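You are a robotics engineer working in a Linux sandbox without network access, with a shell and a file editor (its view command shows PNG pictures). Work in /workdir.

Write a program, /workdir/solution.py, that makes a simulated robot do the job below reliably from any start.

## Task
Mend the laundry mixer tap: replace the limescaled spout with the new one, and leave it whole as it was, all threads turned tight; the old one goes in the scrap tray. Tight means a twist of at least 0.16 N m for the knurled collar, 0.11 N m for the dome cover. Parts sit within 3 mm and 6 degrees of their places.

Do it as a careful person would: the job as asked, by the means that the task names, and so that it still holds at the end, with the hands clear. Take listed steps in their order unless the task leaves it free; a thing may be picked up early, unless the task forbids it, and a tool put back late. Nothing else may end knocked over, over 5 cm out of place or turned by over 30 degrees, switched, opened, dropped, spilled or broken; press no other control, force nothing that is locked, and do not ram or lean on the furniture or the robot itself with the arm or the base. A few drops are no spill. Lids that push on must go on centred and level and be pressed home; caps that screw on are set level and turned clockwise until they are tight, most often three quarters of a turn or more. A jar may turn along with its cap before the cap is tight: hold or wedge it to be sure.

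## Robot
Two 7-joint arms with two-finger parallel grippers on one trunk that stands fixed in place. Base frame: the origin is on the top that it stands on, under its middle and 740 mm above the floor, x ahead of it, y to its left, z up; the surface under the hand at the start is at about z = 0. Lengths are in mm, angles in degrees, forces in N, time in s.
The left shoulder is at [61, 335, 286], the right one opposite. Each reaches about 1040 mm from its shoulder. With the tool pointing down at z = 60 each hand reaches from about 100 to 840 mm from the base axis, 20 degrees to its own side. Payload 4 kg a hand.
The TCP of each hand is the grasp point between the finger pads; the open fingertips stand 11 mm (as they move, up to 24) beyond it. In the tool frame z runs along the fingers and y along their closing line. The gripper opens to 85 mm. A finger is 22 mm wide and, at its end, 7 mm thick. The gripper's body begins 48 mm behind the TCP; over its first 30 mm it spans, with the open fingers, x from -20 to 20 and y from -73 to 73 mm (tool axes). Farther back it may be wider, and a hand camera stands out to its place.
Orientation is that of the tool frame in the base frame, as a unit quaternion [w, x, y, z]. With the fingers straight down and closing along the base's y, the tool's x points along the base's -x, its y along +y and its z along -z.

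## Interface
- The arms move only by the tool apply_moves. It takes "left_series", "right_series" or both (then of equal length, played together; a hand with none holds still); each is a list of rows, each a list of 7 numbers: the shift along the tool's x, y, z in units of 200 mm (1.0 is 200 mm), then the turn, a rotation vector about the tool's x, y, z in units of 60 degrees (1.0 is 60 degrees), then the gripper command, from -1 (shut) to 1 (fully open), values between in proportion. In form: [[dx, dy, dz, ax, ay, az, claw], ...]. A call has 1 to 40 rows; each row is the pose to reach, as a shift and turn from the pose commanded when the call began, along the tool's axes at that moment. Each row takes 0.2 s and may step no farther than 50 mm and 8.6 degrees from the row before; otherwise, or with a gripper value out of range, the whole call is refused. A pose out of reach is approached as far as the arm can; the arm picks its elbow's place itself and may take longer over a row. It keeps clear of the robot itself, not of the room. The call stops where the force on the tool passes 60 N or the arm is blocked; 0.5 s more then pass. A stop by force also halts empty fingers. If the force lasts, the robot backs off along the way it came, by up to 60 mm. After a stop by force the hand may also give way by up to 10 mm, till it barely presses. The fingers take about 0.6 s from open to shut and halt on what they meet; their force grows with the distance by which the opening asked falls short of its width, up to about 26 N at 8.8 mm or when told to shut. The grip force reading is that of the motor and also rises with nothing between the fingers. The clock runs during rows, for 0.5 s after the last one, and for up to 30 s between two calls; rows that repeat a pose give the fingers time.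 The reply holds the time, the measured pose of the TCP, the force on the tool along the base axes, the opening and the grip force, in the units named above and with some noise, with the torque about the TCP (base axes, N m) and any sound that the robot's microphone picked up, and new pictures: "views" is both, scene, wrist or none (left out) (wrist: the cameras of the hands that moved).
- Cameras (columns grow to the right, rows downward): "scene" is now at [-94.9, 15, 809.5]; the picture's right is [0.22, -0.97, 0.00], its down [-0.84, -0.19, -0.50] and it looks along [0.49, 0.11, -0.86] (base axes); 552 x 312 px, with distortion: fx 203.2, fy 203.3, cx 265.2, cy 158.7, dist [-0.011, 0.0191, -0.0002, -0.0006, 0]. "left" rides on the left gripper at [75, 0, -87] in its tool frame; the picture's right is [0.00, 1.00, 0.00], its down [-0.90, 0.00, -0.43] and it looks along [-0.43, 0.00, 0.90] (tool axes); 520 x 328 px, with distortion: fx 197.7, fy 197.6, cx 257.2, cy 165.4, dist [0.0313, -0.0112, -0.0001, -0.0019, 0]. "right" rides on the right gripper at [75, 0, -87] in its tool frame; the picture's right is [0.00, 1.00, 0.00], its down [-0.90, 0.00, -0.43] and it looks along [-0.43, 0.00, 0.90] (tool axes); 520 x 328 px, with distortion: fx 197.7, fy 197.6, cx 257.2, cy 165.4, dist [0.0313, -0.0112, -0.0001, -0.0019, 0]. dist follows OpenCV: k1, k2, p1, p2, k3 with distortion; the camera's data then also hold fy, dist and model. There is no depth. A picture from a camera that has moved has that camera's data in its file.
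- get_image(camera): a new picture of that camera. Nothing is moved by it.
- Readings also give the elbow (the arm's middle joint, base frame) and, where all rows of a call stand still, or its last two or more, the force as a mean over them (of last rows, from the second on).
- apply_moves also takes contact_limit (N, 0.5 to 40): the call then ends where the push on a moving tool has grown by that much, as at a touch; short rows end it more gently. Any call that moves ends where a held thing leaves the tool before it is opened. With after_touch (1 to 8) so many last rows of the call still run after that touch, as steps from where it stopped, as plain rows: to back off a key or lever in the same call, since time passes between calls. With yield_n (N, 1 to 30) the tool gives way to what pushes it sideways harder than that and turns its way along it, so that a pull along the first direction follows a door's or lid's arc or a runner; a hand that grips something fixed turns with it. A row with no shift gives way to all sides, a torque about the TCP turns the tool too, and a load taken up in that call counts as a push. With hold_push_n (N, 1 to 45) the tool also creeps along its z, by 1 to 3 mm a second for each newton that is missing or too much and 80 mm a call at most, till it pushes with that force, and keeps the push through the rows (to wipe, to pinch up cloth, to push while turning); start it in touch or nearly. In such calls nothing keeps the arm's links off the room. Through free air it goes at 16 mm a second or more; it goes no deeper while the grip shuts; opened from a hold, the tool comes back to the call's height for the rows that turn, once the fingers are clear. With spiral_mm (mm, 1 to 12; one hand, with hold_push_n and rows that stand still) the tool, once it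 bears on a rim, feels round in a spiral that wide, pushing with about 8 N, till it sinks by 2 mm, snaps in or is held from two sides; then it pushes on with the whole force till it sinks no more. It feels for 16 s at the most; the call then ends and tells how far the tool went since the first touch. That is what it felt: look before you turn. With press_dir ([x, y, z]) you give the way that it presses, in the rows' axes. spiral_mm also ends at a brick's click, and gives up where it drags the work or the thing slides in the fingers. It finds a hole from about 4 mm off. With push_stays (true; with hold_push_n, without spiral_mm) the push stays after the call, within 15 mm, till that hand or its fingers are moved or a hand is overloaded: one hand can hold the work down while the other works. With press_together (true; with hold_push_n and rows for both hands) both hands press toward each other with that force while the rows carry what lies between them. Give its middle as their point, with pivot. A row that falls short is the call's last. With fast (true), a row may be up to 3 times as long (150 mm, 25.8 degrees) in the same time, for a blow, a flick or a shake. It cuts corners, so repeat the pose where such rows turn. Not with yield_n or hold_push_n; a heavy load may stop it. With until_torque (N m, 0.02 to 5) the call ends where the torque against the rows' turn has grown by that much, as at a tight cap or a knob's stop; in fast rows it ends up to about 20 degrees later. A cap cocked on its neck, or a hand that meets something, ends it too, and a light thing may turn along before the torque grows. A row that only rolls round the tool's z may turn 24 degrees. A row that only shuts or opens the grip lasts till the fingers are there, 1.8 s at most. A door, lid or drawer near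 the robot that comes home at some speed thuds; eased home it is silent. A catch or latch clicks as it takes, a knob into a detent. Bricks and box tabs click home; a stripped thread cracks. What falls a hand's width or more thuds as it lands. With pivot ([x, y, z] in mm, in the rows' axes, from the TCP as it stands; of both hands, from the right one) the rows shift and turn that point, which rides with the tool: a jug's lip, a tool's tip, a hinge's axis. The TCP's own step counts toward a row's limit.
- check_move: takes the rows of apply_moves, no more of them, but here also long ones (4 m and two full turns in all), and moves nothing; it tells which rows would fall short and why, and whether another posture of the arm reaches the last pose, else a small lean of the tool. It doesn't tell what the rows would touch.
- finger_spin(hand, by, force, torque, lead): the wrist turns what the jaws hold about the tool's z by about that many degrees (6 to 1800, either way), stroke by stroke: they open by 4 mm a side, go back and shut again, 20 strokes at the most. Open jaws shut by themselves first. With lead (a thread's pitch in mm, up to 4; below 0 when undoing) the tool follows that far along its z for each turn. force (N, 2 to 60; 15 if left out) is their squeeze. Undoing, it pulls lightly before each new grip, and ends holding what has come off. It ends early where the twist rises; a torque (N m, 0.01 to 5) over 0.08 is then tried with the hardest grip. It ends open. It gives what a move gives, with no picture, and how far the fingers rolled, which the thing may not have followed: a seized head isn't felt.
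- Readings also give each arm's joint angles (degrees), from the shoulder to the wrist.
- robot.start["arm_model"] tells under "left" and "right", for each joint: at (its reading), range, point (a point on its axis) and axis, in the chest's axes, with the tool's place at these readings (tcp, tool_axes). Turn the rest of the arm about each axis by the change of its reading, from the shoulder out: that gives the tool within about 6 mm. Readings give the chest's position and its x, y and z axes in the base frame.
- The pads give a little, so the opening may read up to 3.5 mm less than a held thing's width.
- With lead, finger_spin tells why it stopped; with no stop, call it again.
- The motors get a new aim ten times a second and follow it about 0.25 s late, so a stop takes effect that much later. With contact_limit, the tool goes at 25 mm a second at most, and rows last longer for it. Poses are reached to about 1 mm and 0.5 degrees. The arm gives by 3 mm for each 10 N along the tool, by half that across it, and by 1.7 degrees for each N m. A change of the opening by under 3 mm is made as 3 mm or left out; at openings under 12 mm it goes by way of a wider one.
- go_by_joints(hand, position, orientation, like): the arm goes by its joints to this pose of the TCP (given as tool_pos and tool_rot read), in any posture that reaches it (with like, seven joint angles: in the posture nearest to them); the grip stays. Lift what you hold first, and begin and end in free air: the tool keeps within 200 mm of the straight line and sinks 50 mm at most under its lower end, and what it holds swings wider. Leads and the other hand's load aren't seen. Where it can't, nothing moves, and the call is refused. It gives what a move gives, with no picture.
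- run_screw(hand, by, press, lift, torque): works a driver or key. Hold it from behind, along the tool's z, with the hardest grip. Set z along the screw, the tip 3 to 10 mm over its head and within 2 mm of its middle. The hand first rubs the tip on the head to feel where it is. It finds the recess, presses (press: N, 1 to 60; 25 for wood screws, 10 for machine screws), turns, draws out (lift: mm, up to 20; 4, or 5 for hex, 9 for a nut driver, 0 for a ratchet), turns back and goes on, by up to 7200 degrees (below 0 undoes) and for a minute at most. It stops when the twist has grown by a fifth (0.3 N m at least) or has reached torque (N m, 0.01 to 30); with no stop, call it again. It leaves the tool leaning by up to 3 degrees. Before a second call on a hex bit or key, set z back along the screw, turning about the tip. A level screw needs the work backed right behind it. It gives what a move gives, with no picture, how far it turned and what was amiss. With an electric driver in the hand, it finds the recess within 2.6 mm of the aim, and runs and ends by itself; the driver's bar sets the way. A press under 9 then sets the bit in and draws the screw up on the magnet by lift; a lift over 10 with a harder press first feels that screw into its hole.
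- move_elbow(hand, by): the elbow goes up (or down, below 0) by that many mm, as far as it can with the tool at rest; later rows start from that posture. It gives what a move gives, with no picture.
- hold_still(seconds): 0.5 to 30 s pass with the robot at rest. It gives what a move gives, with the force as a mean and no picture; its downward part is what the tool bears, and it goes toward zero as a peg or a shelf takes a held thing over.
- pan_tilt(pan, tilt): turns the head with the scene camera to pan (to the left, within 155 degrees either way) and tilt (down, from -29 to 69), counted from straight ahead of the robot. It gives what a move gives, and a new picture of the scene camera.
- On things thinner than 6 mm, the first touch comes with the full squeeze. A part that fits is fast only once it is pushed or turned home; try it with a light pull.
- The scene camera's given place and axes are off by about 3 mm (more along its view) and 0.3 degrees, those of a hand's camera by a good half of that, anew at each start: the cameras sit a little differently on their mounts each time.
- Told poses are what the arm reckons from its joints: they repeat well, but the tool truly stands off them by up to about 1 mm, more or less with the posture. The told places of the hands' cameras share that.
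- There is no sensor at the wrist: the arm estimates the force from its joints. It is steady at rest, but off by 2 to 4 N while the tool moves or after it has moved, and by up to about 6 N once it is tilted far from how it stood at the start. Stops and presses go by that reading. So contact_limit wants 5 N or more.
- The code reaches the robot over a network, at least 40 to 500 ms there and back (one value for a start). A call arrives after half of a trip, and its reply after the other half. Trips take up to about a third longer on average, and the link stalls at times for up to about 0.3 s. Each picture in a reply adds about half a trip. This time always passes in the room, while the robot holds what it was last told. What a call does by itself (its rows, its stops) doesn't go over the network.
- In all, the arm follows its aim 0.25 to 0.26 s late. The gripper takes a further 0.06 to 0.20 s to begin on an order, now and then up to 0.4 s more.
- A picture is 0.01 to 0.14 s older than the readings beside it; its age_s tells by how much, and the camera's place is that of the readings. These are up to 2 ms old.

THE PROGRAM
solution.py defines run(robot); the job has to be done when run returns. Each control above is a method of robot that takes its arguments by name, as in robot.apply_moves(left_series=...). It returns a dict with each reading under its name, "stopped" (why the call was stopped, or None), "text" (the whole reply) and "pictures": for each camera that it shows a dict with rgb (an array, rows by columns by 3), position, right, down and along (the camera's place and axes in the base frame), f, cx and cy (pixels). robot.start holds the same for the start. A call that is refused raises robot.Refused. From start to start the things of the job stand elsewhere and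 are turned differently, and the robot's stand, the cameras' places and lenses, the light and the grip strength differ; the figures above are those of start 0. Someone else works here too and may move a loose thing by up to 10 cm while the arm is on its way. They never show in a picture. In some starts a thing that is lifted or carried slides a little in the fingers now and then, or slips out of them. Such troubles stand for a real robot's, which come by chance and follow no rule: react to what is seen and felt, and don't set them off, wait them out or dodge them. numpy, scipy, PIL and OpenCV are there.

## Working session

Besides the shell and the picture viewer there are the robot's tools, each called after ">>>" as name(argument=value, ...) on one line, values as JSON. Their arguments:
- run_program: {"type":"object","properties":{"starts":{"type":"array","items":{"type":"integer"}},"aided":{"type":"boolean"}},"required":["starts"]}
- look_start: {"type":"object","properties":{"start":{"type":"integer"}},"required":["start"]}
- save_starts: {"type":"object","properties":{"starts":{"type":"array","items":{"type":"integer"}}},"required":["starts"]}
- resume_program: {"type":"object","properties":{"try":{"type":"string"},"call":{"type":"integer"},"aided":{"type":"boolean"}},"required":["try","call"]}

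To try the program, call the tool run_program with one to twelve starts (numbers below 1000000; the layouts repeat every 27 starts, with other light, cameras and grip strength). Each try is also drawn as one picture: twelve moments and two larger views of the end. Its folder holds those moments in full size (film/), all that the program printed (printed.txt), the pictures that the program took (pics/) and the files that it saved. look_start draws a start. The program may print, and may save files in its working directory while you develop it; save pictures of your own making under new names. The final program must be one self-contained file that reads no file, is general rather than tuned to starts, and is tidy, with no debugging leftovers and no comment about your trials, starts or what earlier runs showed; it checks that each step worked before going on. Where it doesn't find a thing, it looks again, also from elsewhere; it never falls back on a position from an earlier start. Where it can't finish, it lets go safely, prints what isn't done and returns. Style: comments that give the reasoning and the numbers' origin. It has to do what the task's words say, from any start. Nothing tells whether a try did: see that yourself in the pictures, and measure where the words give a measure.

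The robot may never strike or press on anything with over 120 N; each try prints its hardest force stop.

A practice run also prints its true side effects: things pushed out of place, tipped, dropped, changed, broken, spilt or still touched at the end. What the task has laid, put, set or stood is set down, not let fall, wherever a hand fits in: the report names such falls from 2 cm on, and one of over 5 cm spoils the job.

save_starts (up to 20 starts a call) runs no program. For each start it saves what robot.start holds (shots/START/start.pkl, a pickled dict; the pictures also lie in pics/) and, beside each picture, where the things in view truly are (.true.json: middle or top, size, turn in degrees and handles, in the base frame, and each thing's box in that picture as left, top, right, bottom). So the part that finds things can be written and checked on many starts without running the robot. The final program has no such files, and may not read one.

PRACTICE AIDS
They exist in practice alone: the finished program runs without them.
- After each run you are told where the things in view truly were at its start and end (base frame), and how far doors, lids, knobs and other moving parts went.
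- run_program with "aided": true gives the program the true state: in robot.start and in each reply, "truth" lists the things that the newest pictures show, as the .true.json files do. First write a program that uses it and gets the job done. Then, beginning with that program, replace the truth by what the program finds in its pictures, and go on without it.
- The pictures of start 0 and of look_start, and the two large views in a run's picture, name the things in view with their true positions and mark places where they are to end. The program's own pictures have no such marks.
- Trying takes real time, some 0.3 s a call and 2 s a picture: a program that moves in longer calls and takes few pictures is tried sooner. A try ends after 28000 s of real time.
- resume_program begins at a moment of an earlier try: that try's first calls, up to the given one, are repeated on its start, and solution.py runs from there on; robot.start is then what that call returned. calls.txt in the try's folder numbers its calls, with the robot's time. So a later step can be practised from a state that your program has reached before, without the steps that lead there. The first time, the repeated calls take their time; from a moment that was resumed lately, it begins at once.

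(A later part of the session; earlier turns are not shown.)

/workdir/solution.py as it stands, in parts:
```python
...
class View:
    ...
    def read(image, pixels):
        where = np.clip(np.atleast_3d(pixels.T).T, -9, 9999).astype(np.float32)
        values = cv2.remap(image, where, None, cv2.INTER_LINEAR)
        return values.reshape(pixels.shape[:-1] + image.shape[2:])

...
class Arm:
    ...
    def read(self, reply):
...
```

```bash
cd /workdir && cat src/b_view.py src/b_things.py
```

```text
# ---------------------------------------------------------------- pictures

# Brightness, red over green and green over blue. On logarithms the last two hardly change in a shadow.
CHANNELS = np.float32([[1 / 3, 1.5, 0], [1 / 3, -1.5, 1.5], [1 / 3, 0, -1.5]])


class View:
    """A picture with its camera. The mount corrects the camera's told place: a shift and a turn in its own axes."""

    def __init__(self, picture, opening=None, mount=(0.0,) * 6):
        self.picture, self.mount = picture, np.asarray(mount)
        self.axes = np.array([picture["right"], picture["down"], picture["along"]], float)
        self.position = np.array(picture["position"], float)
        self.rgb = cv2.GaussianBlur(np.asarray(picture["rgb"], np.float32), (0, 0), 0.7)
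        self.plain = (self.rgb + 15) @ CHANNELS     # 15 grey levels keep the grain of dark areas from counting
        self.colour = np.log(self.rgb + 15) @ CHANNELS
        self.clear = np.zeros(self.rgb.shape[:2], np.float32)
        self.clear[3:-3, 3:-3] = 1
        if opening is not None:     # a hand's camera has the fingers and the palm in the lower half of its picture
            rows, columns = np.indices(self.clear.shape)
            beside = abs(columns - picture["cx"]) > 0.75 * opening - 2
            self.clear[(rows > picture["cy"] + 18) & beside | (rows > picture["cy"] + 115)] = 0

    def project(self, points, mount=None):
        """Array indices (column, row) of points; the told centre counts from a pixel's corner, hence the 0.5."""
        mount = self.mount if mount is None else mount
        local = ((points - self.position) @ self.axes.T - mount[:3]) @ turned(mount[3:])
        x, y = np.moveaxis(local[..., :2] / np.maximum(local[..., 2:], 1.0), -1, 0)
        pic = self.picture
        k1, k2, p1, p2, k3 = pic.get("dist", np.zeros(5))
        r2 = np.minimum(x * x + y * y, 3.0)     # beyond the picture's corners the polynomial would fold back
        radial = 1 + r2 * (k1 + r2 * (k2 + r2 * k3))
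        u = x * radial + 2 * p1 * x * y + p2 * (r2 + 2 * x * x)
        v = y * radial + 2 * p2 * x * y + p1 * (r2 + 2 * y * y)
        return np.stack([u * pic["f"] + pic["cx"], v * pic.get("fy", pic["f"]) + pic["cy"]], -1) - 0.5

    @staticmethod
    def read(image, pixels):
        where = np.clip(np.atleast_3d(pixels.T).T, -9, 9999).astype(np.float32)
        values = cv2.remap(image, where, None, cv2.INTER_LINEAR)
        return values.reshape(pixels.shape[:-1] + image.shape[2:])

    def sees(self, pixels):
        return self.read(self.clear, pixels) > 0.99


class Chart:
    """A level square grid on which pictures are laid, so that shapes at its height have their true size."""

    def __init__(self, centre, radius, cell):
        self.cell, self.half = cell, int(radius / cell)
        steps = cell * np.arange(-self.half, self.half + 1)
        self.points = at(centre, 0) + np.stack(np.meshgrid(steps, steps, [0.0], indexing="ij"), -1)[:, :, 0]

    def lay(self, view, image, z):
        pixels = view.project(self.points + z * UP)
        return view.read(image, pixels), view.sees(pixels)

    def blend(self, views, image_of, z):
        laid = [self.lay(view, image_of(view), z) for view in views]
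        return sum(values * seen for values, seen in laid) / np.maximum(sum(seen for _, seen in laid), 1)

    def edges(self, views, z):
        """Edges as complex numbers of twice their direction, so that light on dark counts like dark on light.

        A step of 5 % a cell counts half and no step more than 1: chrome's highlights must not outweigh its rim.
        """
        total, count = 0j, 0
        for view in views:
            colour, seen = self.lay(view, view.colour, z)
            dx, dy = (cv2.Sobel(colour, cv2.CV_32F, *order) / 8 for order in ((0, 1), (1, 0)))
            slope = dx + 1j * dy
            seen = cv2.erode(seen.astype(np.uint8), np.ones((3, 3)))
            total = total + seen * (slope ** 2).sum(-1) / ((abs(slope) ** 2).sum(-1) + 0.05 ** 2)
            count = count + seen
        return (total / np.maximum(count, 1)).astype(np.complex64)

    def peaks(self, scores, headings, count):
        """The best places, at least 20 mm apart, in one chart of scores for each heading."""
        top, which = scores.max(0), scores.argmax(0)
        for _ in range(count):
            index = np.unravel_index(top.argmax(), top.shape)
            yield float(top[index]), Pose.level(self.points[index], headings[which[index]])
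            top = np.where(apart(self.points, self.points[index]) < 20, -1.0, top)

    def box_means(self, values, length, width, heading):
        reach = int(np.hypot(length, width) / 2 / self.cell) + 1
        x, y = self.cell * (np.indices((2 * reach + 1,) * 2) - reach)
        c, s, _ = along(heading)
        inside = np.minimum(length / 2 - abs(c * x + s * y), width / 2 - abs(c * y - s * x))
        box = np.clip(inside / self.cell + 0.5, 0, 1)
        return cv2.filter2D(values.astype(np.float32), -1, box / box.sum(), borderType=cv2.BORDER_CONSTANT)


# An outline is a function of the eye's place in a thing's own frame. It gives the edges that show
# from there as an array of samples, each a point and the edge's direction at it.

def rim(radius, z, count=40):
    outward = np.array([along(a) for a in np.arange(count) * 360 / count])
    return np.stack([radius * outward + z * UP, np.cross(UP, outward)], 1)


def facing(samples, eye):
    """Which samples of a rim lie on the side of its wall that is turned to the eye."""
    points = samples[:, 0, :2]
    return points @ eye[:2] > (points ** 2).sum(1)


def line(a, b, count):
    a, b = np.array(a, float), np.array(b, float)
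    points = a + np.outer((np.arange(count) + 0.5) / count, b - a)
    return np.stack([points, np.tile((b - a) / np.linalg.norm(b - a), (count, 1))], 1)


def oblong(half_x, half_y, z, count, trim=0):
    corners = [(half_x * x, half_y * y, z) for x, y in ((1, 1), (-1, 1), (-1, -1), (1, -1))]
    return np.concatenate([line(corners[k - 1], corners[k], count)[trim:count - trim] for k in range(4)])


def rod(a, b, radii, eye, count):
    """The two sides of a rod; radii is one number, or one for each axis if the rod is flat."""
    axis = line(a, b, count)
    side = np.cross(axis[:, 1], eye - axis[:, 0]) * radii
    side = radii * side / np.linalg.norm(side, axis=1, keepdims=True)
    return np.concatenate([axis + sign * np.stack([side, 0 * side], 1) for sign in (1, -1)])


def band(outer, inner, height, eye):
    """A matt ring from above: where a wall shows, the edge against the ground is at its foot."""
    outside, inside = rim(outer, height), rim(inner, height)
    outside[facing(outside, eye), 0, 2] = 0
    inside[~facing(inside, eye), 0, 2] = 0
    return np.concatenate([outside, inside])


def drum(radius, height, eye):
    """A cylinder from its side."""
    rims = np.concatenate([rim(radius, 0), rim(radius, height)])
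    return np.concatenate([rims[facing(rims, eye)], rod((0, 0, 0), (0, 0, height), radius, eye, int(height / 5))])


def search(views, outline, centre, radius, rests, headings=(0,), cell=2.0, count=1):
    """Try an outline at every place round the centre, in each rest and heading; the best (score, pose) come first.

    Each sample reads the edges on a chart at its own height, so views from different places only
    agree on a pose whose height is right. A score of 1 means a clear edge at every sample.
    """
    shapes = [outline(rest.inverse().place(1e4 * UP)) @ rest.R.T + [rest.p, 0 * UP] for rest in rests]
    extent = max(apart(samples[:, 0], 0).max() for samples in shapes)
    chart, inner = Chart(centre, radius + extent + 2 * cell, cell), Chart(centre, radius, cell)
    edges_at = functools.cache(lambda z: chart.edges(views, z))
    size, found = 2 * inner.half + 1, []
    for rest, samples in zip(rests, shapes):
        scores = np.zeros((len(headings), size, size), np.float32)
        for score, heading in zip(scores, headings):
            points, tangents = np.moveaxis(samples @ turned(heading * UP).T, 1, 0)
            corners = np.round(points[:, :2] / cell).astype(int) + chart.half - inner.half
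            levels = 2 * cell * np.round(points[:, 2] / (2 * cell))
            weights = -(tangents[:, 0] - 1j * tangents[:, 1]) ** 2
            for (i, j), z, weight in zip(corners, levels, (weights / abs(weights).sum()).astype(np.complex64)):
                score += (edges_at(z)[i:i + size, j:j + size] * weight).real
        found += [(score, pose @ rest) for score, pose in inner.peaks(scores, headings, count)]
    return sorted(found, key=lambda option: -option[0])


def fit(views, outline, pose, spread, mount_spread=(0,) * 6, reaches=(3, 2, 1.5, 1.5)):
    """Draw an outline onto the nearest edges, to a fraction of a pixel.

    The spreads tell how far the pose (shift and turn, base axes) and the camera's mount may be off;
    0 holds a value. In each round the edges are sought within one of the reaches (pixels). Gives the
    pose, its support (the share of samples that end on an edge) and the change of the mount.
    """
    sigma = np.r_[spread, mount_spread].astype(float)
    free = np.flatnonzero(sigma)

    def posed(x):
        return Pose(pose.p + x[:3], turned(x[3:6]) @ pose.R)

    def pixels(view, x, points):
        return view.project(posed(x).place(points), view.mount + x[6:])

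    x = np.zeros(12)
    for reach in reaches:
        rows, misses, strengths = [], [], []
        for view in views:
            points, tangents = np.moveaxis(outline(posed(x).inverse().place(view.position)), 1, 0)
            here = pixels(view, x, points)
            normal = (pixels(view, x, points + tangents) - here) @ [[0, 1], [-1, 0]]
            normal /= np.maximum(np.linalg.norm(normal, axis=1, keepdims=True), 1e-9)
            offsets = np.arange(-reach, reach + 0.01, 0.125)
            probes = here[:, None] + offsets[:, None] * normal[:, None]
            half = 0.6 * normal[:, None]
            before, after = view.read(view.plain, probes - half), view.read(view.plain, probes + half)
            step = np.linalg.norm(after - before, axis=-1) / np.maximum(after[..., :1].mean(1), 15)
            peak = (step * np.exp(-0.5 * (offsets / (1.5 * reach)) ** 2)).argmax(1)
            strength = step[np.arange(len(peak)), peak] * (abs(offsets[peak]) < reach)
            slopes = [((pixels(view, x + 0.1 * np.eye(12)[k], points) - here) * normal).sum(1) / 0.1 for k in free]
            seen = view.sees(here)
            rows.append(np.transpose(slopes)[seen])
            misses.append(offsets[peak][seen])
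            strengths.append(strength[seen])
        J, miss, strength = map(np.concatenate, (rows, misses, strengths))
        trust = strength ** 2 / (strength ** 2 + 0.08 ** 2)     # wood grain makes steps of well under 8 %
        prior, change = 1 / sigma[free] ** 2, np.zeros(len(free))
        for _ in range(5):      # least squares in which samples that caught a foreign edge lose their weight
            weight = trust / (1 + ((miss - J @ change) / (0.4 * reach)) ** 2)
            change = np.linalg.solve((J.T * weight) @ J + np.diag(prior), (J.T * weight) @ miss - prior * x[free])
        x[free] += change
    support = (trust * (abs(miss - J @ change) < 1.0)).sum() / max(len(miss), 20)
    return posed(x), float(support), x[6:]


# ---------------------------------------------------------------- the things
# A part's own frame has its origin in the middle of its lower rim and x along its lever or tube.
# Upright chrome walls mirror the table and show no edge, so chrome outlines keep to the faces' rims.

def steep(eye):
    """Whether the eye sees a face of the thing rather than its side."""
    return abs(eye[2]) > 0.7 * np.hypot(eye[0], eye[1])


def plate_outline(_eye):
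    return oblong(74.7, 104.7, PLATE_TOP, 30)


def screwed_plate_outline(eye):
    screws = [rim(3.7, PLATE_TOP + 0.5, 12) + [[x, y, 0], 0 * UP] for x in (-55, 55) for y in (-75, 75)]
    return np.concatenate([plate_outline(eye), *screws])


def stem_outline(_eye):
    return oblong(4.5, 4.5, STEM_TOP, 8, trim=1)


def sleeve_outline(eye):
    if not steep(eye):
        return drum(23.8, SLEEVE, eye)
    near = SLEEVE * (eye[2] > 0)
    return np.concatenate([rim(23.8, near), rim(20.2, near)])


def bore_outline(_eye):
    """The sleeve's lower rim, seen down its bore."""
    return rim(20.5, 0)


def tube_outline(eye, radius=8.7):
    """The tube is 21 thick, but in chrome only 17.4 of that show."""
    return rod((35, 0, 31.4), (140, 0, 63.5), radius, eye, 30)


def spout_outline(eye, radius=8.7):
    outlet = [] if steep(eye) else [rod((160, 0, 58), (169, 0, 34), radius, eye, 5)]
    return np.concatenate([sleeve_outline(eye), tube_outline(eye, radius), *outlet])


def handle_outline(eye):
    """The hub has a red and a blue dot on its top and the square socket below."""
    lever = rod((25, 0, 23.5), (97, 0, 37.5), np.array([2.5, 8.3, 2.5]), eye, 18)
    if not steep(eye):
        return np.concatenate([drum(22.5, 26, eye), lever])
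    end = line((98, -7, 38.5), (98, 7, 38.5), 6)
    if eye[2] < 0:
        return np.concatenate([rim(22.5, 0), oblong(4.8, 4.8, 0, 3), lever, end])
    dots = [rim(2.7, 27, 8) + [[6.3, y, 0], 0 * UP] for y in (-5.1, 5.1)]
    return np.concatenate([rim(22, 23)[3:-2], *dots, lever, end])


def dome_outline(eye):
    if not steep(eye):
        return np.concatenate([drum(24, 13, eye), rim(12, 18, 12)])
    return np.concatenate([rim(20.7, 14.5), rim(12.3, 17.5)] if eye[2] > 0 else [rim(24, 0), rim(19.5, 0), rim(12, 18)])


def collar_outline(eye):
    return band(23.7, 19.5, 12, eye)


def ring_outline(eye):
    return band(25, 20.5, 8, eye)


TUBE_MIDDLE = np.array([65.0, 0.0, 40.5])       # on the tube's axis, near a spout's centre of mass


def tube_grip(roll):
    """A spout taken by its tube, with the camera over the sleeve.

    The tube is round, so the hand may roll about it to gain reach. It lies 9 mm beyond the TCP, on the pads.
    """
    R = tool_axes(180) @ turned(roll * np.array([0.956, 0.0, 0.292]))
    return Pose(TUBE_MIDDLE - 9 * R[:, 2], R)


@dataclass(eq=False)
class Thing:
    name: str
    outline: object
    grip: Pose          # the tool's pose in the thing's frame when it is taken for work
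    width: float        # between the pads in that grip
    length: int         # how far its lever or tube stands out; 0 if it is round
    height: float
    lies: tuple         # pitch and roll of the ways it can lie on a flat top, the upright one first
    pinch: tuple        # a place for the fingers that leaves room for the other hand's grip
    girth: tuple        # its width there, and by how much that varies with its lie
    seat: float         # height of its lower rim on the tap
    turns: int = 0      # of its thread

    @property
    def grip_z(self):
        return self.grip.p[2]

    @property
    def middle(self):
        return 0.7 * np.array(self.pinch)

    def depth(self, R):
        """How far its lowest point is below its origin in this attitude."""
        return -(self.outline(R.T @ [0, 1e4, 0])[:, 0] @ R[2]).min()

    def rests(self, grounds=(0,), leans=(0,)):
        """Its lies on grounds of these heights, with one end raised or lowered by these angles."""
        attitudes = [turned([0, pitch + lean, 0]) @ turned([roll, 0, 0]) for pitch, roll in self.lies for lean in leans]
        rests = [Pose((z + self.depth(R)) * UP, R) for R in attitudes for z in grounds]
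        return rests + [flat(SLEEVE_ON_STAND)] * (self is NEW_SPOUT)

    def any_rests(self):
        """How it may end after a fall, round its middle: on or against the table, the stand, the plate or the tap."""
        rests = self.rests((0, 25, PLATE_TOP), (0, -13, 13) if self.length else (0, 30))
        if self not in PARTS:
            rests += [flat(SLEEVE_ON_TAP)]
            rests += [Pose(z * UP, turned([0, pitch, 0])) for z in (110, 125, 140, 155) for pitch in (8, 22)]
        return [rest.shifted(-at(rest.R @ self.middle, 0)) for rest in rests]

    def lie(self, pose, ground=0.0):
        """The plain rest that a pose is within 7 mm and 8 degrees of, or None."""
        rests = self.rests([ground])
        return next((rest for rest in rests if abs(rest.p[2] - pose.p[2]) < 7 and rest.R[2] @ pose.R[2] > 0.99), None)

    def holds(self, overturned):
        """Places for the fingers on it as it lies, the best first, each with its width and that width's slack.

        They lie along a rising lever or tube. A ring in a corner can still be taken by its wall.
        """
        first = np.array(self.pinch if overturned or self in PARTS else TUBE_MIDDLE)
        shifts = [0] + [shift for shift in (-18, 20, 40, 60) if 0 < first[0] + shift < 0.8 * self.length]
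        walls = [(first + [0, y, 0], 7, 5) for y in (-22, 22) if self in (COLLAR, RING) and not overturned]
        return [(first + shift * np.array([0.97, 0, 0.25]), *self.girth) for shift in shifts] + walls

    def support(self, views, pose, end_hidden=False):
        """The round end is much the same in all things, so a lever or tube has to show by itself as well."""
        def piece(eye, far):
            samples = self.outline(eye)
            return samples[(apart(samples[:, 0], 0) > 26) == far]

        return min(fit(views, functools.partial(piece, far=far), pose, [1, 1, 1, 0, 0, 0], reaches=(2, 1.5))[1]
                   for far in {end_hidden, bool(self.length)})


def small_part(name, outline, width, height, margin, seat, turns=0, lies=((0, 0),)):
    """A round part is taken by its wall, with the fingertips a margin above its lower rim and what lies below."""
    grip = hand((margin + tip_length(width)) * UP, 90)
    return Thing(name, outline, grip, width, 0, height, lies, (0, 0, height / 2), (width, 3.5), seat, turns)


def new_or_old_spout(name, radius):
    lies = ((12, 0), (5, 90), (5, -90), (-8, 180))
    outline = functools.partial(spout_outline, radius=radius)
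    return Thing(name, outline, tube_grip(0), 21, 182, 78, lies, (112, 0, 55), (21, 3.5), SLEEVE_ON_TAP)


HANDLE = Thing("handle", handle_outline, hand((4 + tip_length(45)) * UP, 180), 45, 98, 40,
               lies=((0, 0), (8, 90), (8, -90), (-6, 180)), pinch=(58, 0, 30), girth=(11, 9), seat=171)
DOME = small_part("dome cover", dome_outline, 48, 18, 2.0, seat=151, turns=2, lies=((0, 0), (0, 180)))
COLLAR = small_part("collar", collar_outline, 47, 12, 1.5, seat=139, turns=3)
RING = small_part("glide ring", ring_outline, 50, 8, 1.2, seat=130.5)
PARTS = (HANDLE, DOME, COLLAR, RING)
OLD_SPOUT, NEW_SPOUT = new_or_old_spout("old spout", 10.5), new_or_old_spout("new spout", 8.7)


def warmth(view):
    return view.colour[..., 1] + view.colour[..., 2]


def redness(view):
    """1 on the tray, whose red over green is at least 0.75 where that of wood is below 0.55."""
    return np.clip((view.colour[..., 1] - 0.55 - 0.5 * view.colour[..., 2]) / 0.2, 0, 1)


def woodness(view):
    """1 on the table, which is the warmest large area whatever the light; grey things are 0.65 less warm."""
    table = np.percentile(warmth(view)[(view.clear > 0) & (redness(view) == 0) & (view.rgb[..., 0] > 60)], 90)
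    share = 1 - (table - warmth(view)) / 0.65
    glare = np.clip((view.rgb[..., 0] - 235) / 15, 0, 1)      # sunlit wood burns out and loses its colour
    return np.maximum(np.clip((share - 0.35) / 0.3, 0, 1), glare) * (1 - redness(view))


def yellowness(view):
    return view.colour[..., 2]


def brightness(view):
    return view.colour[..., 0]


def shown(views, image_of, pose, points):
    """The mean of an image at some points of a thing."""
    values = []
    for view in views:
        pixels = view.project(pose.place(points))
        values.append(view.read(image_of(view), pixels)[view.sees(pixels)])
    values = np.concatenate(values)
    return float(values.mean()) if len(values) else 0.0


def stands_out(views, pose, inside, around):
    """How well a grey thing with wood round it is seen here; this tells it from the leaflet's drawings."""
    grey = 1 - shown(views, woodness, pose, inside) - shown(views, redness, pose, inside)
    return grey * shown(views, woodness, pose, around)


def colour_suits(views, thing, pose):
    """Against wood the collar's wall is 0.4 yellower and the ring's 0.55 darker; chrome is neither."""
    wall, ground = rim(22, 10)[:, 0], rim(36, 0)[:, 0]
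    yellower, brighter = (shown(views, image_of, pose, wall) - shown(views, image_of, pose, ground)
                          for image_of in (yellowness, brightness))
    seen = COLLAR if yellower > 0.15 else RING if brighter < -0.18 else DOME
    return seen is thing or bool(thing.length and seen is not COLLAR)


# Each finder's bound lies about midway between the scores of the right thing and of a wrong one.

def find_plate(views):
    border = plate_outline(None)[:, 0]
    found = search(views, plate_outline, (400, 0), 450, [flat(0)], np.arange(0, 180, 4), cell=5.0, count=12)
    score, pose = best((score * stands_out(views, pose, border * [0.8, 0.85, 1], border * [1.25, 1.15, 1]), pose)
                       for score, pose in found)
    LOG('PLATE', round(score, 2), pose)
    return pose if score > 0.25 else None


def find_tray(views, centre, radius):
    chart, headings = Chart(centre, radius + 160, 4.0), np.arange(0, 180, 3)
    evidence = chart.blend(views, lambda view: redness(view) - 0.5 * woodness(view), 18)
    scores = np.array([chart.box_means(evidence, 270, 160, heading) for heading in headings])
    score, pose = next(chart.peaks(scores, headings, 1))
    LOG('TRAY', round(score, 2), pose)
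    return pose.raised_to(TRAY_FLOOR) if score > 0.4 and apart(pose.p, at(centre, 0)) < radius + 20 else None


def find_stand(views, centre, radius):
    """The new spout on its wooden stand."""
    tube = line((40, 0, 43), (130, 0, 70), 10)[:, 0]
    board = np.concatenate([line((30, y, 0), (130, y, 0), 10)[:, 0] for y in (-30, 30)])
    found = search(views, spout_outline, centre, radius, [flat(SLEEVE_ON_STAND)], np.arange(0, 360, 4), 2.5, 6)
    score, pose = best((score * (0.4 + 0.6 * stands_out(views, pose, tube, board)), pose) for score, pose in found)
    LOG('SPOUT', round(score, 2), pose)
    return pose if score > 0.35 else None


def find_again(view, thing, pose):
    """The exact pose of a thing in a close picture, or None if it no longer lies within 10 mm of the given one.

    The search goes farther than that, since a thing that has been moved a little still half fits its old place.
    """
    headings = pose.heading + (np.arange(-6, 7, 2) if thing.length else np.zeros(1))
    samples = thing.outline(pose.inverse().place(view.position))
    _, found = search([view], lambda _eye: samples, pose.p, 40, [pose.rest], headings, cell=1.0)[0]
    found, support, _ = fit([view], thing.outline, found, [2, 2, 0, 0, 0, 3 * bool(thing.length)])
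    LOG('NADIR', thing.name, round(support, 2), found)
    return found if support > 0.45 and apart(found.p, pose.p) < 10 else None
```

```bash
cd /workdir && tools/at 040_start172 ASTRAY 4 6 200; echo ------; tools/at 040_start178 ASTRAY 4 6 200; echo -----; grep -n "TRAY" runs/040_start170/log.txt; grep -n "SPOUT\|PLATE" runs/040_start172/log.txt
```

```text
#357 t789 r jaws<pick_up<refit<insist p 304.1 119.2 162.3 h 104.1 tl -0.3 0.2 F 1.9 -0.5 2.0 Mz 0.04 w 70.4 g 0 
#358 t791 r move<rise<travel<pick_up p 304.4 119.1 250.1 h 104.1 tl -0.3 0.2 F -0.4 1.1 2.0 Mz -0.10 w 70.4 g 0 
#359 t795 r move<go<travel<pick_up p 488.4 -253.4 248.5 h 91.0 tl -0.1 0.4 F 1.0 -0.8 0.0 Mz 0.07 w 70.4 g 0 
#360 t796 r move<go<travel<pick_up p 488.1 -253.0 248.2 h 90.5 tl -0.1 0.4 F 1.3 -0.9 0.3 Mz 0.07 w 70.4 g 0 
ASTRAY [ 3.8  2.1 -1.8]
#361 t797 r move<go<travel<pick_up p 484.3 -254.7 250.2 h 90.5 tl -0.1 0.4 F 1.9 -1.2 0.4 Mz 0.06 w 70.4 g 0 
#362 t800 r move<go<travel<pick_up p 484.1 -254.8 113.7 h 90.4 tl -0.2 0.3 F -2.9 1.1 0.4 Mz 0.22 w 70.4 g 0 
#363 pic right look<look_at<pick_up<refit
NADIR dome cover 0.85 (484.4 -180.7 0.1 h-60.0)
#364 t802 r move<go<pick_up<refit p 483.5 -180.3 114.6 h 90.5 tl -0.2 0.3 F 0.6 -1.3 2.4 Mz 0.13 w 70.4 g 0 
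#365 t804 r move<go<pick_up<refit p 483.5 -180.2 69.1 h 90.5 tl -0.2 0.3 F 0.1 0.9 1.7 Mz 0.25 w 70.4 g 0 
------
#459 t776 l jaws<let_go<withdraw p 419.6 -49.9 300.0 h 0.2 tl -0.1 -0.1 F 0.5 0.5 0.2 Mz 0.02 w 84.8 g 0 
#460 t777 l move<rise<travel<park p 419.3 -49.5 329.7 h 0.2 tl -0.1 -0.1 F 0.5 0.6 0.8 Mz -0.08 w 84.8 g 0 
#461 t781 l move<go<travel<park p 296.1 439.2 419.6 h 24.0 tl 0.1 -0.1 F -0.1 -0.2 1.4 Mz 0.08 w 84.8 g 0 
#462 t782 l move<go<travel<park p 296.4 438.8 419.4 h 23.9 tl 0.1 0.0 F 0.0 -0.2 1.4 Mz 0.08 w 84.8 g 0 
ASTRAY [-3.6 -1.2 -0.6]
#463 t783 l move<go<travel<park p 300.6 439.8 420.5 h 23.9 tl 0.1 0.0 F -0.2 -0.1 1.1 Mz 0.03 w 84.8 g 0 
PRINT The tap is mended.
END t 783.4 cpu 11
-----
25:TRAY 0.63 (516.2 209.2 0.0 h177.0)
219:TRAY 0.36 (512.2 209.2 0.0 h177.0)
224:TRAYZ 0.7
235:TRAY 0.68 (512.2 209.2 0.0 h0.0)
11:PLATE 0.68 (295.0 120.0 0.0 h136.0)
20:FITPLATE 0.83 (304.7 120.6 0.0 h134.9) [ 0.61  1.27 -0.44 -0.09  0.08  0.03]
23:SPOUT 0.39 (549.7 305.6 20.0 h-80.0)
32:SPOUT 0.77 (545.9 306.3 20.0 h-80.0)
63:FITPLATE 0.85 (304.2 120.0 0.0 h-44.9) [ 0.59 -0.7  -2.97  0.1  -0.    0.01]
191:FITPLATE 0.85 (304.7 120.5 0.0 h-45.0) [-0.04  0.21 -0.19 -0.    0.02  0.01]
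```

```bash
cd /workdir && cp -r src src_v8 && cat tools/final.sh && tools/final.sh && wc -l solution.py && grep -n "LOG\|DEV\|truth\|open(" solution.py; python -c "import ast;ast.parse(open('solution.py').read())"; python -m pyflakes solution.py 2>&1 | head
```

```text
#!/bin/bash
# the program without its development lines
cd /workdir; cat src/a_head.py src/b_view.py src/b_things.py src/c_arm.py src/d_job.py | grep -v '^ *LOG(\|^ *DEV(' > ${1:-solution.py}
python -c "import ast,sys;ast.parse(open('${1:-solution.py}').read())"; awk 'length>120{print FILENAME": "FNR" too long"}' ${1:-solution.py}
1611 solution.py
python3.13: No module named pyflakes
```

>>> run_program(starts=[1000,1001,1002,1003,1004,1005,1006,1007,1008,1009,1010,1011], aided=false)

```text
start 1000: the program ran to its end; ended at 719 s after 405 calls; force stops 0; side effects: none; picture: runs/041_start1000/film.png
truly, at the start (base frame, mm): new spout middle [327.0, -179.0, 59.0], turned -123.0 degrees; glide ring middle [369.0, 50.0, 134.0], turned -90.0 degrees; knurled collar middle [370.0, 50.0, 145.0], turned -90.0 degrees; dome cover middle [370.0, 50.0, 160.0], turned -90.0 degrees; tap handle middle [332.0, 50.0, 190.0], turned -90.0 degrees; limescaled spout middle [291.0, 50.0, 117.0], turned -90.0 degrees; mixer scrap top [319.0, 386.0, 4.0], turned -110.0 degrees; spout stand middle [336.0, -185.0, 24.0], turned -123.0 degrees; leaflet middle [616.0, -220.0, 133.0], turned -98.0 degrees
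truly, at the end (base frame, mm): new spout middle [292.0, 51.0, 118.0], turned -91.0 degrees; glide ring middle [370.0, 50.0, 135.0], turned -122.0 degrees; knurled collar middle [370.0, 50.0, 145.0], turned -14.0 degrees; dome cover middle [370.0, 50.0, 160.0], turned -88.0 degrees; tap handle middle [332.0, 49.0, 190.0], turned -89.0 degrees; limescaled spout middle [324.0, 386.0, 31.0], turned 69.0 degrees; mixer scrap top [319.0, 386.0, 4.0], turned -110.0 degrees; scrap tray middle [319.0, 386.0, 14.0], turned -110.0 degrees
The tap is mended.

start 1001: the program ran to its end; ended at 753 s after 428 calls; force stops 0; side effects: none; picture: runs/041_start1001/film.png
truly, at the start (base frame, mm): new spout middle [276.0, -236.0, 59.0], turned -116.0 degrees; glide ring middle [419.0, -50.0, 134.0], turned -90.0 degrees; knurled collar middle [420.0, -50.0, 145.0], turned -90.0 degrees; dome cover middle [420.0, -50.0, 160.0], turned -90.0 degrees; tap handle middle [382.0, -50.0, 190.0], turned -90.0 degrees; limescaled spout middle [341.0, -50.0, 117.0], turned -90.0 degrees; mixer scrap top [337.0, 257.0, 4.0], turned -106.0 degrees; spout stand middle [286.0, -241.0, 24.0], turned -116.0 degrees; scrap tray middle [337.0, 257.0, 14.0], turned -106.0 degrees; leaflet middle [588.0, -394.0, 133.0], turned -107.0 degrees
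truly, at the end (base frame, mm): new spout middle [342.0, -50.0, 118.0], turned -90.0 degrees; glide ring middle [420.0, -50.0, 135.0], turned -92.0 degrees; knurled collar middle [420.0, -50.0, 145.0], turned -47.0 degrees; dome cover middle [420.0, -50.0, 160.0], turned 58.0 degrees; tap handle middle [382.0, -50.0, 190.0], turned -90.0 degrees; limescaled spout middle [333.0, 249.0, 31.0], turned -105.0 degrees; mixer scrap top [337.0, 257.0, 4.0], turned -106.0 degrees; leaflet middle [588.0, -394.0, 133.0], turned -107.0 degrees
The tap is mended.

start 1002: the program ran to its end; ended at 2439 s after 937 calls; force stops 0; side effects: none; picture: runs/041_start1002/film.png
truly, at the start (base frame, mm): new spout middle [371.0, -235.0, 59.0], turned -97.0 degrees; glide ring middle [419.0, -50.0, 134.0], turned -90.0 degrees; knurled collar middle [420.0, -50.0, 145.0], turned -90.0 degrees; dome cover middle [420.0, -50.0, 160.0], turned -90.0 degrees; tap handle middle [382.0, -50.0, 190.0], turned -90.0 degrees; limescaled spout middle [341.0, -50.0, 117.0], turned -90.0 degrees; mixer scrap top [272.0, 163.0, 4.0], turned -72.0 degrees
truly, at the end (base frame, mm): new spout middle [342.0, -50.0, 118.0], turned -90.0 degrees; glide ring middle [421.0, -50.0, 135.0], turned -121.0 degrees; knurled collar middle [420.0, -50.0, 145.0], turned 28.0 degrees; dome cover middle [420.0, -50.0, 160.0], turned 119.0 degrees; tap handle middle [382.0, -50.0, 190.0], turned -90.0 degrees; limescaled spout middle [275.0, 166.0, 31.0], turned -72.0 degrees; mixer scrap top [272.0, 163.0, 4.0], turned -72.0 degrees
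new spout: it slipped out of the fingers
new spout: the fingers did not find it
new spout: it slipped out of the fingers
new spout: it slipped out of the fingers
The tap is mended.

start 1003: the program ran to its end; ended at 917 s after 467 calls; force stops 0; side effects: none; picture: runs/041_start1003/film.png
truly, at the start (base frame, mm): new spout middle [411.0, -256.0, 59.0], turned -121.0 degrees; glide ring middle [419.0, -50.0, 134.0], turned -90.0 degrees; knurled collar middle [420.0, -50.0, 145.0], turned -90.0 degrees; dome cover middle [420.0, -50.0, 160.0], turned -90.0 degrees; tap handle middle [382.0, -50.0, 190.0], turned -90.0 degrees; limescaled spout middle [341.0, -50.0, 117.0], turned -90.0 degrees; mixer scrap top [274.0, 266.0, 4.0], turned -101.0 degrees; scrap tray middle [274.0, 266.0, 14.0], turned -101.0 degrees
truly, at the end (base frame, mm): new spout middle [342.0, -50.0, 118.0], turned -90.0 degrees; glide ring middle [420.0, -50.0, 135.0], turned -91.0 degrees; knurled collar middle [420.0, -50.0, 145.0], turned -31.0 degrees; dome cover middle [420.0, -50.0, 160.0], turned -167.0 degrees; tap handle middle [382.0, -50.0, 190.0], turned -90.0 degrees; limescaled spout middle [281.0, 262.0, 31.0], turned -102.0 degrees; mixer scrap top [274.0, 266.0, 4.0], turned -101.0 degrees; scrap tray middle [274.0, 266.0, 14.0], turned -101.0 degrees
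The tap is mended.

start 1004: the program ran to its end; ended at 9366 s after 3927 calls; force stops 4, the hardest at 61 N; side effects: none; picture: runs/041_start1004/film.png
truly, at the start (base frame, mm): new spout middle [290.0, -263.0, 59.0], turned -79.0 degrees; glide ring middle [269.0, -100.0, 134.0], turned -90.0 degrees; knurled collar middle [270.0, -100.0, 145.0], turned -90.0 degrees; dome cover middle [270.0, -100.0, 160.0], turned -90.0 degrees; tap handle middle [232.0, -100.0, 190.0], turned -90.0 degrees; limescaled spout middle [191.0, -100.0, 117.0], turned -90.0 degrees; mixer scrap top [268.0, 165.0, 4.0], turned -97.0 degrees; spout stand middle [300.0, -261.0, 24.0], turned -79.0 degrees; leaflet middle [566.0, -395.0, 133.0], turned -90.0 degrees; scrap tray middle [268.0, 165.0, 14.0], turned -97.0 degrees
truly, at the end (base frame, mm): new spout middle [291.0, -271.0, 59.0], turned -78.0 degrees; glide ring middle [269.0, -100.0, 134.0], turned -90.0 degrees; knurled collar middle [270.0, -100.0, 145.0], turned -90.0 degrees; dome cover middle [270.0, -100.0, 160.0], turned -90.0 degrees; tap handle middle [620.0, -182.0, 15.0], turned -146.0 degrees; limescaled spout middle [191.0, -100.0, 117.0], turned -90.0 degrees; mixer scrap top [268.0, 165.0, 4.0], turned -97.0 degrees; leaflet middle [566.0, -395.0, 133.0], turned -90.0 degrees; spout stand middle [301.0, -265.0, 24.0], turned -80.0 degrees
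handle: it slipped out of the fingers
handle: cannot find it
handle: the fingers did not find it
handle: cannot find it
handle: the fingers did not find it
handle: cannot find it
handle: cannot find it
handle: cannot find it
handle: cannot find it
handle: cannot find it
Not done: take off the handle; take off the dome cover; take off the collar; take off the glide ring; put the old spout in the tray; fit the new spout; put back the glide ring; put back the collar; put back the dome cover; set the spout straight and put back the handle

start 1005: the program ran to its end; ended at 848 s after 429 calls; force stops 0; side effects: none; picture: runs/041_start1005/film.png
truly, at the start (base frame, mm): new spout middle [304.0, -239.0, 59.0], turned -98.0 degrees; glide ring middle [419.0, -50.0, 134.0], turned -90.0 degrees; knurled collar middle [420.0, -50.0, 145.0], turned -90.0 degrees; dome cover middle [420.0, -50.0, 160.0], turned -90.0 degrees; tap handle middle [382.0, -50.0, 190.0], turned -90.0 degrees; limescaled spout middle [341.0, -50.0, 117.0], turned -90.0 degrees; mixer scrap top [476.0, 285.0, 4.0], turned -68.0 degrees; spout stand middle [315.0, -240.0, 24.0], turned -98.0 degrees
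truly, at the end (base frame, mm): new spout middle [342.0, -50.0, 118.0], turned -90.0 degrees; glide ring middle [421.0, -50.0, 135.0], turned -121.0 degrees; knurled collar middle [420.0, -50.0, 145.0], turned 98.0 degrees; dome cover middle [420.0, -50.0, 160.0], turned 23.0 degrees; tap handle middle [382.0, -50.0, 190.0], turned -90.0 degrees; limescaled spout middle [481.0, 286.0, 31.0], turned -66.0 degrees; mixer scrap top [476.0, 285.0, 4.0], turned -68.0 degrees
The tap is mended.

start 1006: the program ran to its end; ended at 776 s after 441 calls; force stops 0; side effects: none; picture: runs/041_start1006/film.png
truly, at the start (base frame, mm): new spout middle [346.0, -219.0, 59.0], turned -119.0 degrees; glide ring middle [319.0, 0.0, 134.0], turned -90.0 degrees; knurled collar middle [320.0, 0.0, 145.0], turned -90.0 degrees; dome cover middle [320.0, 0.0, 160.0], turned -90.0 degrees; tap handle middle [282.0, 0.0, 190.0], turned -90.0 degrees; limescaled spout middle [241.0, 0.0, 117.0], turned -90.0 degrees; mixer scrap top [355.0, 260.0, 4.0], turned -79.0 degrees; spout stand middle [355.0, -224.0, 24.0], turned -119.0 degrees; leaflet middle [590.0, -247.0, 133.0], turned -89.0 degrees
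truly, at the end (base frame, mm): new spout middle [242.0, 0.0, 118.0], turned -91.0 degrees; glide ring middle [321.0, 0.0, 135.0], turned -122.0 degrees; knurled collar middle [320.0, 0.0, 145.0], turned 9.0 degrees; dome cover middle [320.0, 0.0, 160.0], turned 44.0 degrees; tap handle middle [282.0, 0.0, 190.0], turned -90.0 degrees; limescaled spout middle [351.0, 259.0, 31.0], turned -78.0 degrees; mixer scrap top [355.0, 260.0, 4.0], turned -79.0 degrees
handle: it slipped out of the fingers
The tap is mended.

start 1007: the program ran to its end; ended at 881 s after 430 calls; force stops 0; side effects: none; picture: runs/041_start1007/film.png
truly, at the start (base frame, mm): new spout middle [257.0, -271.0, 59.0], turned -69.0 degrees; glide ring middle [419.0, -50.0, 134.0], turned -90.0 degrees; knurled collar middle [420.0, -50.0, 145.0], turned -90.0 degrees; dome cover middle [420.0, -50.0, 160.0], turned -90.0 degrees; tap handle middle [382.0, -50.0, 190.0], turned -90.0 degrees; limescaled spout middle [341.0, -50.0, 117.0], turned -90.0 degrees; mixer scrap top [514.0, 207.0, 4.0], turned -91.0 degrees
truly, at the end (base frame, mm): new spout middle [342.0, -50.0, 118.0], turned -90.0 degrees; glide ring middle [421.0, -50.0, 135.0], turned -97.0 degrees; knurled collar middle [420.0, -50.0, 145.0], turned 83.0 degrees; dome cover middle [420.0, -50.0, 160.0], turned 98.0 degrees; tap handle middle [382.0, -50.0, 190.0], turned -90.0 degrees; limescaled spout middle [516.0, 210.0, 31.0], turned -93.0 degrees; mixer scrap top [514.0, 207.0, 4.0], turned -91.0 degrees; spout stand middle [267.0, -268.0, 24.0], turned -69.0 degrees
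The tap is mended.

start 1008: the program ran to its end; ended at 760 s after 434 calls; force stops 0; side effects: none; picture: runs/041_start1008/film.png
truly, at the start (base frame, mm): new spout middle [456.0, -264.0, 59.0], turned -88.0 degrees; glide ring middle [419.0, -50.0, 134.0], turned -90.0 degrees; knurled collar middle [420.0, -50.0, 145.0], turned -90.0 degrees; dome cover middle [420.0, -50.0, 160.0], turned -90.0 degrees; tap handle middle [382.0, -50.0, 190.0], turned -90.0 degrees; limescaled spout middle [341.0, -50.0, 117.0], turned -90.0 degrees; mixer scrap top [287.0, 184.0, 4.0], turned -93.0 degrees; scrap tray middle [287.0, 184.0, 14.0], turned -93.0 degrees
truly, at the end (base frame, mm): new spout middle [342.0, -51.0, 118.0], turned -90.0 degrees; glide ring middle [420.0, -51.0, 135.0], turned -120.0 degrees; knurled collar middle [420.0, -50.0, 145.0], turned 28.0 degrees; dome cover middle [420.0, -50.0, 160.0], turned 73.0 degrees; tap handle middle [382.0, -50.0, 190.0], turned -90.0 degrees; limescaled spout middle [293.0, 186.0, 31.0], turned -96.0 degrees; mixer scrap top [287.0, 184.0, 4.0], turned -93.0 degrees
The tap is mended.

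start 1009: the program ran to its end; ended at 897 s after 457 calls; force stops 0; side effects: none; picture: runs/041_start1009/film.png
truly, at the start (base frame, mm): new spout middle [559.0, 226.0, 59.0], turned 8.0 degrees; glide ring middle [305.0, 120.0, 134.0], turned 45.0 degrees; knurled collar middle [304.0, 120.0, 145.0], turned 45.0 degrees; dome cover middle [304.0, 120.0, 160.0], turned 45.0 degrees; tap handle middle [331.0, 93.0, 190.0], turned 45.0 degrees; limescaled spout middle [360.0, 65.0, 117.0], turned 45.0 degrees; mixer scrap top [211.0, -211.0, 4.0], turned 25.0 degrees; scrap tray middle [211.0, -211.0, 14.0], turned 25.0 degrees
truly, at the end (base frame, mm): new spout middle [360.0, 65.0, 118.0], turned 45.0 degrees; glide ring middle [304.0, 121.0, 135.0], turned 104.0 degrees; knurled collar middle [304.0, 120.0, 145.0], turned -86.0 degrees; dome cover middle [304.0, 120.0, 160.0], turned -14.0 degrees; tap handle middle [331.0, 93.0, 190.0], turned 45.0 degrees; limescaled spout middle [208.0, -213.0, 31.0], turned -156.0 degrees; mixer scrap top [211.0, -211.0, 4.0], turned 25.0 degrees; leaflet middle [431.0, 526.0, 133.0], turned 45.0 degrees
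The tap is mended.

start 1010: the program ran to its end; ended at 766 s after 427 calls; force stops 0; side effects: none; picture: runs/041_start1010/film.png
truly, at the start (base frame, mm): new spout middle [436.0, -227.0, 59.0], turned -101.0 degrees; glide ring middle [419.0, -50.0, 134.0], turned -90.0 degrees; knurled collar middle [420.0, -50.0, 145.0], turned -90.0 degrees; dome cover middle [420.0, -50.0, 160.0], turned -90.0 degrees; tap handle middle [382.0, -50.0, 190.0], turned -90.0 degrees; limescaled spout middle [341.0, -50.0, 117.0], turned -90.0 degrees; mixer scrap top [366.0, 188.0, 4.0], turned -62.0 degrees; scrap tray middle [366.0, 188.0, 14.0], turned -62.0 degrees; spout stand middle [446.0, -229.0, 24.0], turned -101.0 degrees
truly, at the end (base frame, mm): new spout middle [342.0, -50.0, 118.0], turned -90.0 degrees; glide ring middle [421.0, -51.0, 135.0], turned -31.0 degrees; knurled collar middle [420.0, -50.0, 145.0], turned 58.0 degrees; dome cover middle [420.0, -50.0, 160.0], turned 13.0 degrees; tap handle middle [382.0, -50.0, 190.0], turned -90.0 degrees; limescaled spout middle [367.0, 187.0, 31.0], turned -63.0 degrees; mixer scrap top [366.0, 188.0, 4.0], turned -62.0 degrees
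The tap is mended.

start 1011: the program ran to its end; ended at 866 s after 487 calls; force stops 0; side effects: none; picture: runs/041_start1011/film.png
truly, at the start (base frame, mm): new spout middle [298.0, -245.0, 59.0], turned -120.0 degrees; glide ring middle [369.0, -50.0, 134.0], turned -90.0 degrees; knurled collar middle [370.0, -50.0, 145.0], turned -90.0 degrees; dome cover middle [370.0, -50.0, 160.0], turned -90.0 degrees; tap handle middle [332.0, -50.0, 190.0], turned -90.0 degrees; limescaled spout middle [291.0, -50.0, 117.0], turned -90.0 degrees; mixer scrap top [459.0, 174.0, 4.0], turned -122.0 degrees; scrap tray middle [459.0, 174.0, 14.0], turned -122.0 degrees; spout stand middle [307.0, -250.0, 24.0], turned -120.0 degrees
truly, at the end (base frame, mm): new spout middle [292.0, -50.0, 118.0], turned -90.0 degrees; glide ring middle [370.0, -51.0, 135.0], turned -71.0 degrees; knurled collar middle [370.0, -50.0, 145.0], turned -12.0 degrees; dome cover middle [370.0, -50.0, 160.0], turned -33.0 degrees; tap handle middle [332.0, -49.0, 190.0], turned -91.0 degrees; limescaled spout middle [463.0, 172.0, 31.0], turned -123.0 degrees; mixer scrap top [459.0, 174.0, 4.0], turned -122.0 degrees; spout stand middle [307.0, -250.0, 24.0], turned -120.0 degrees
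collar: the fingers did not find it
The tap is mended.
```

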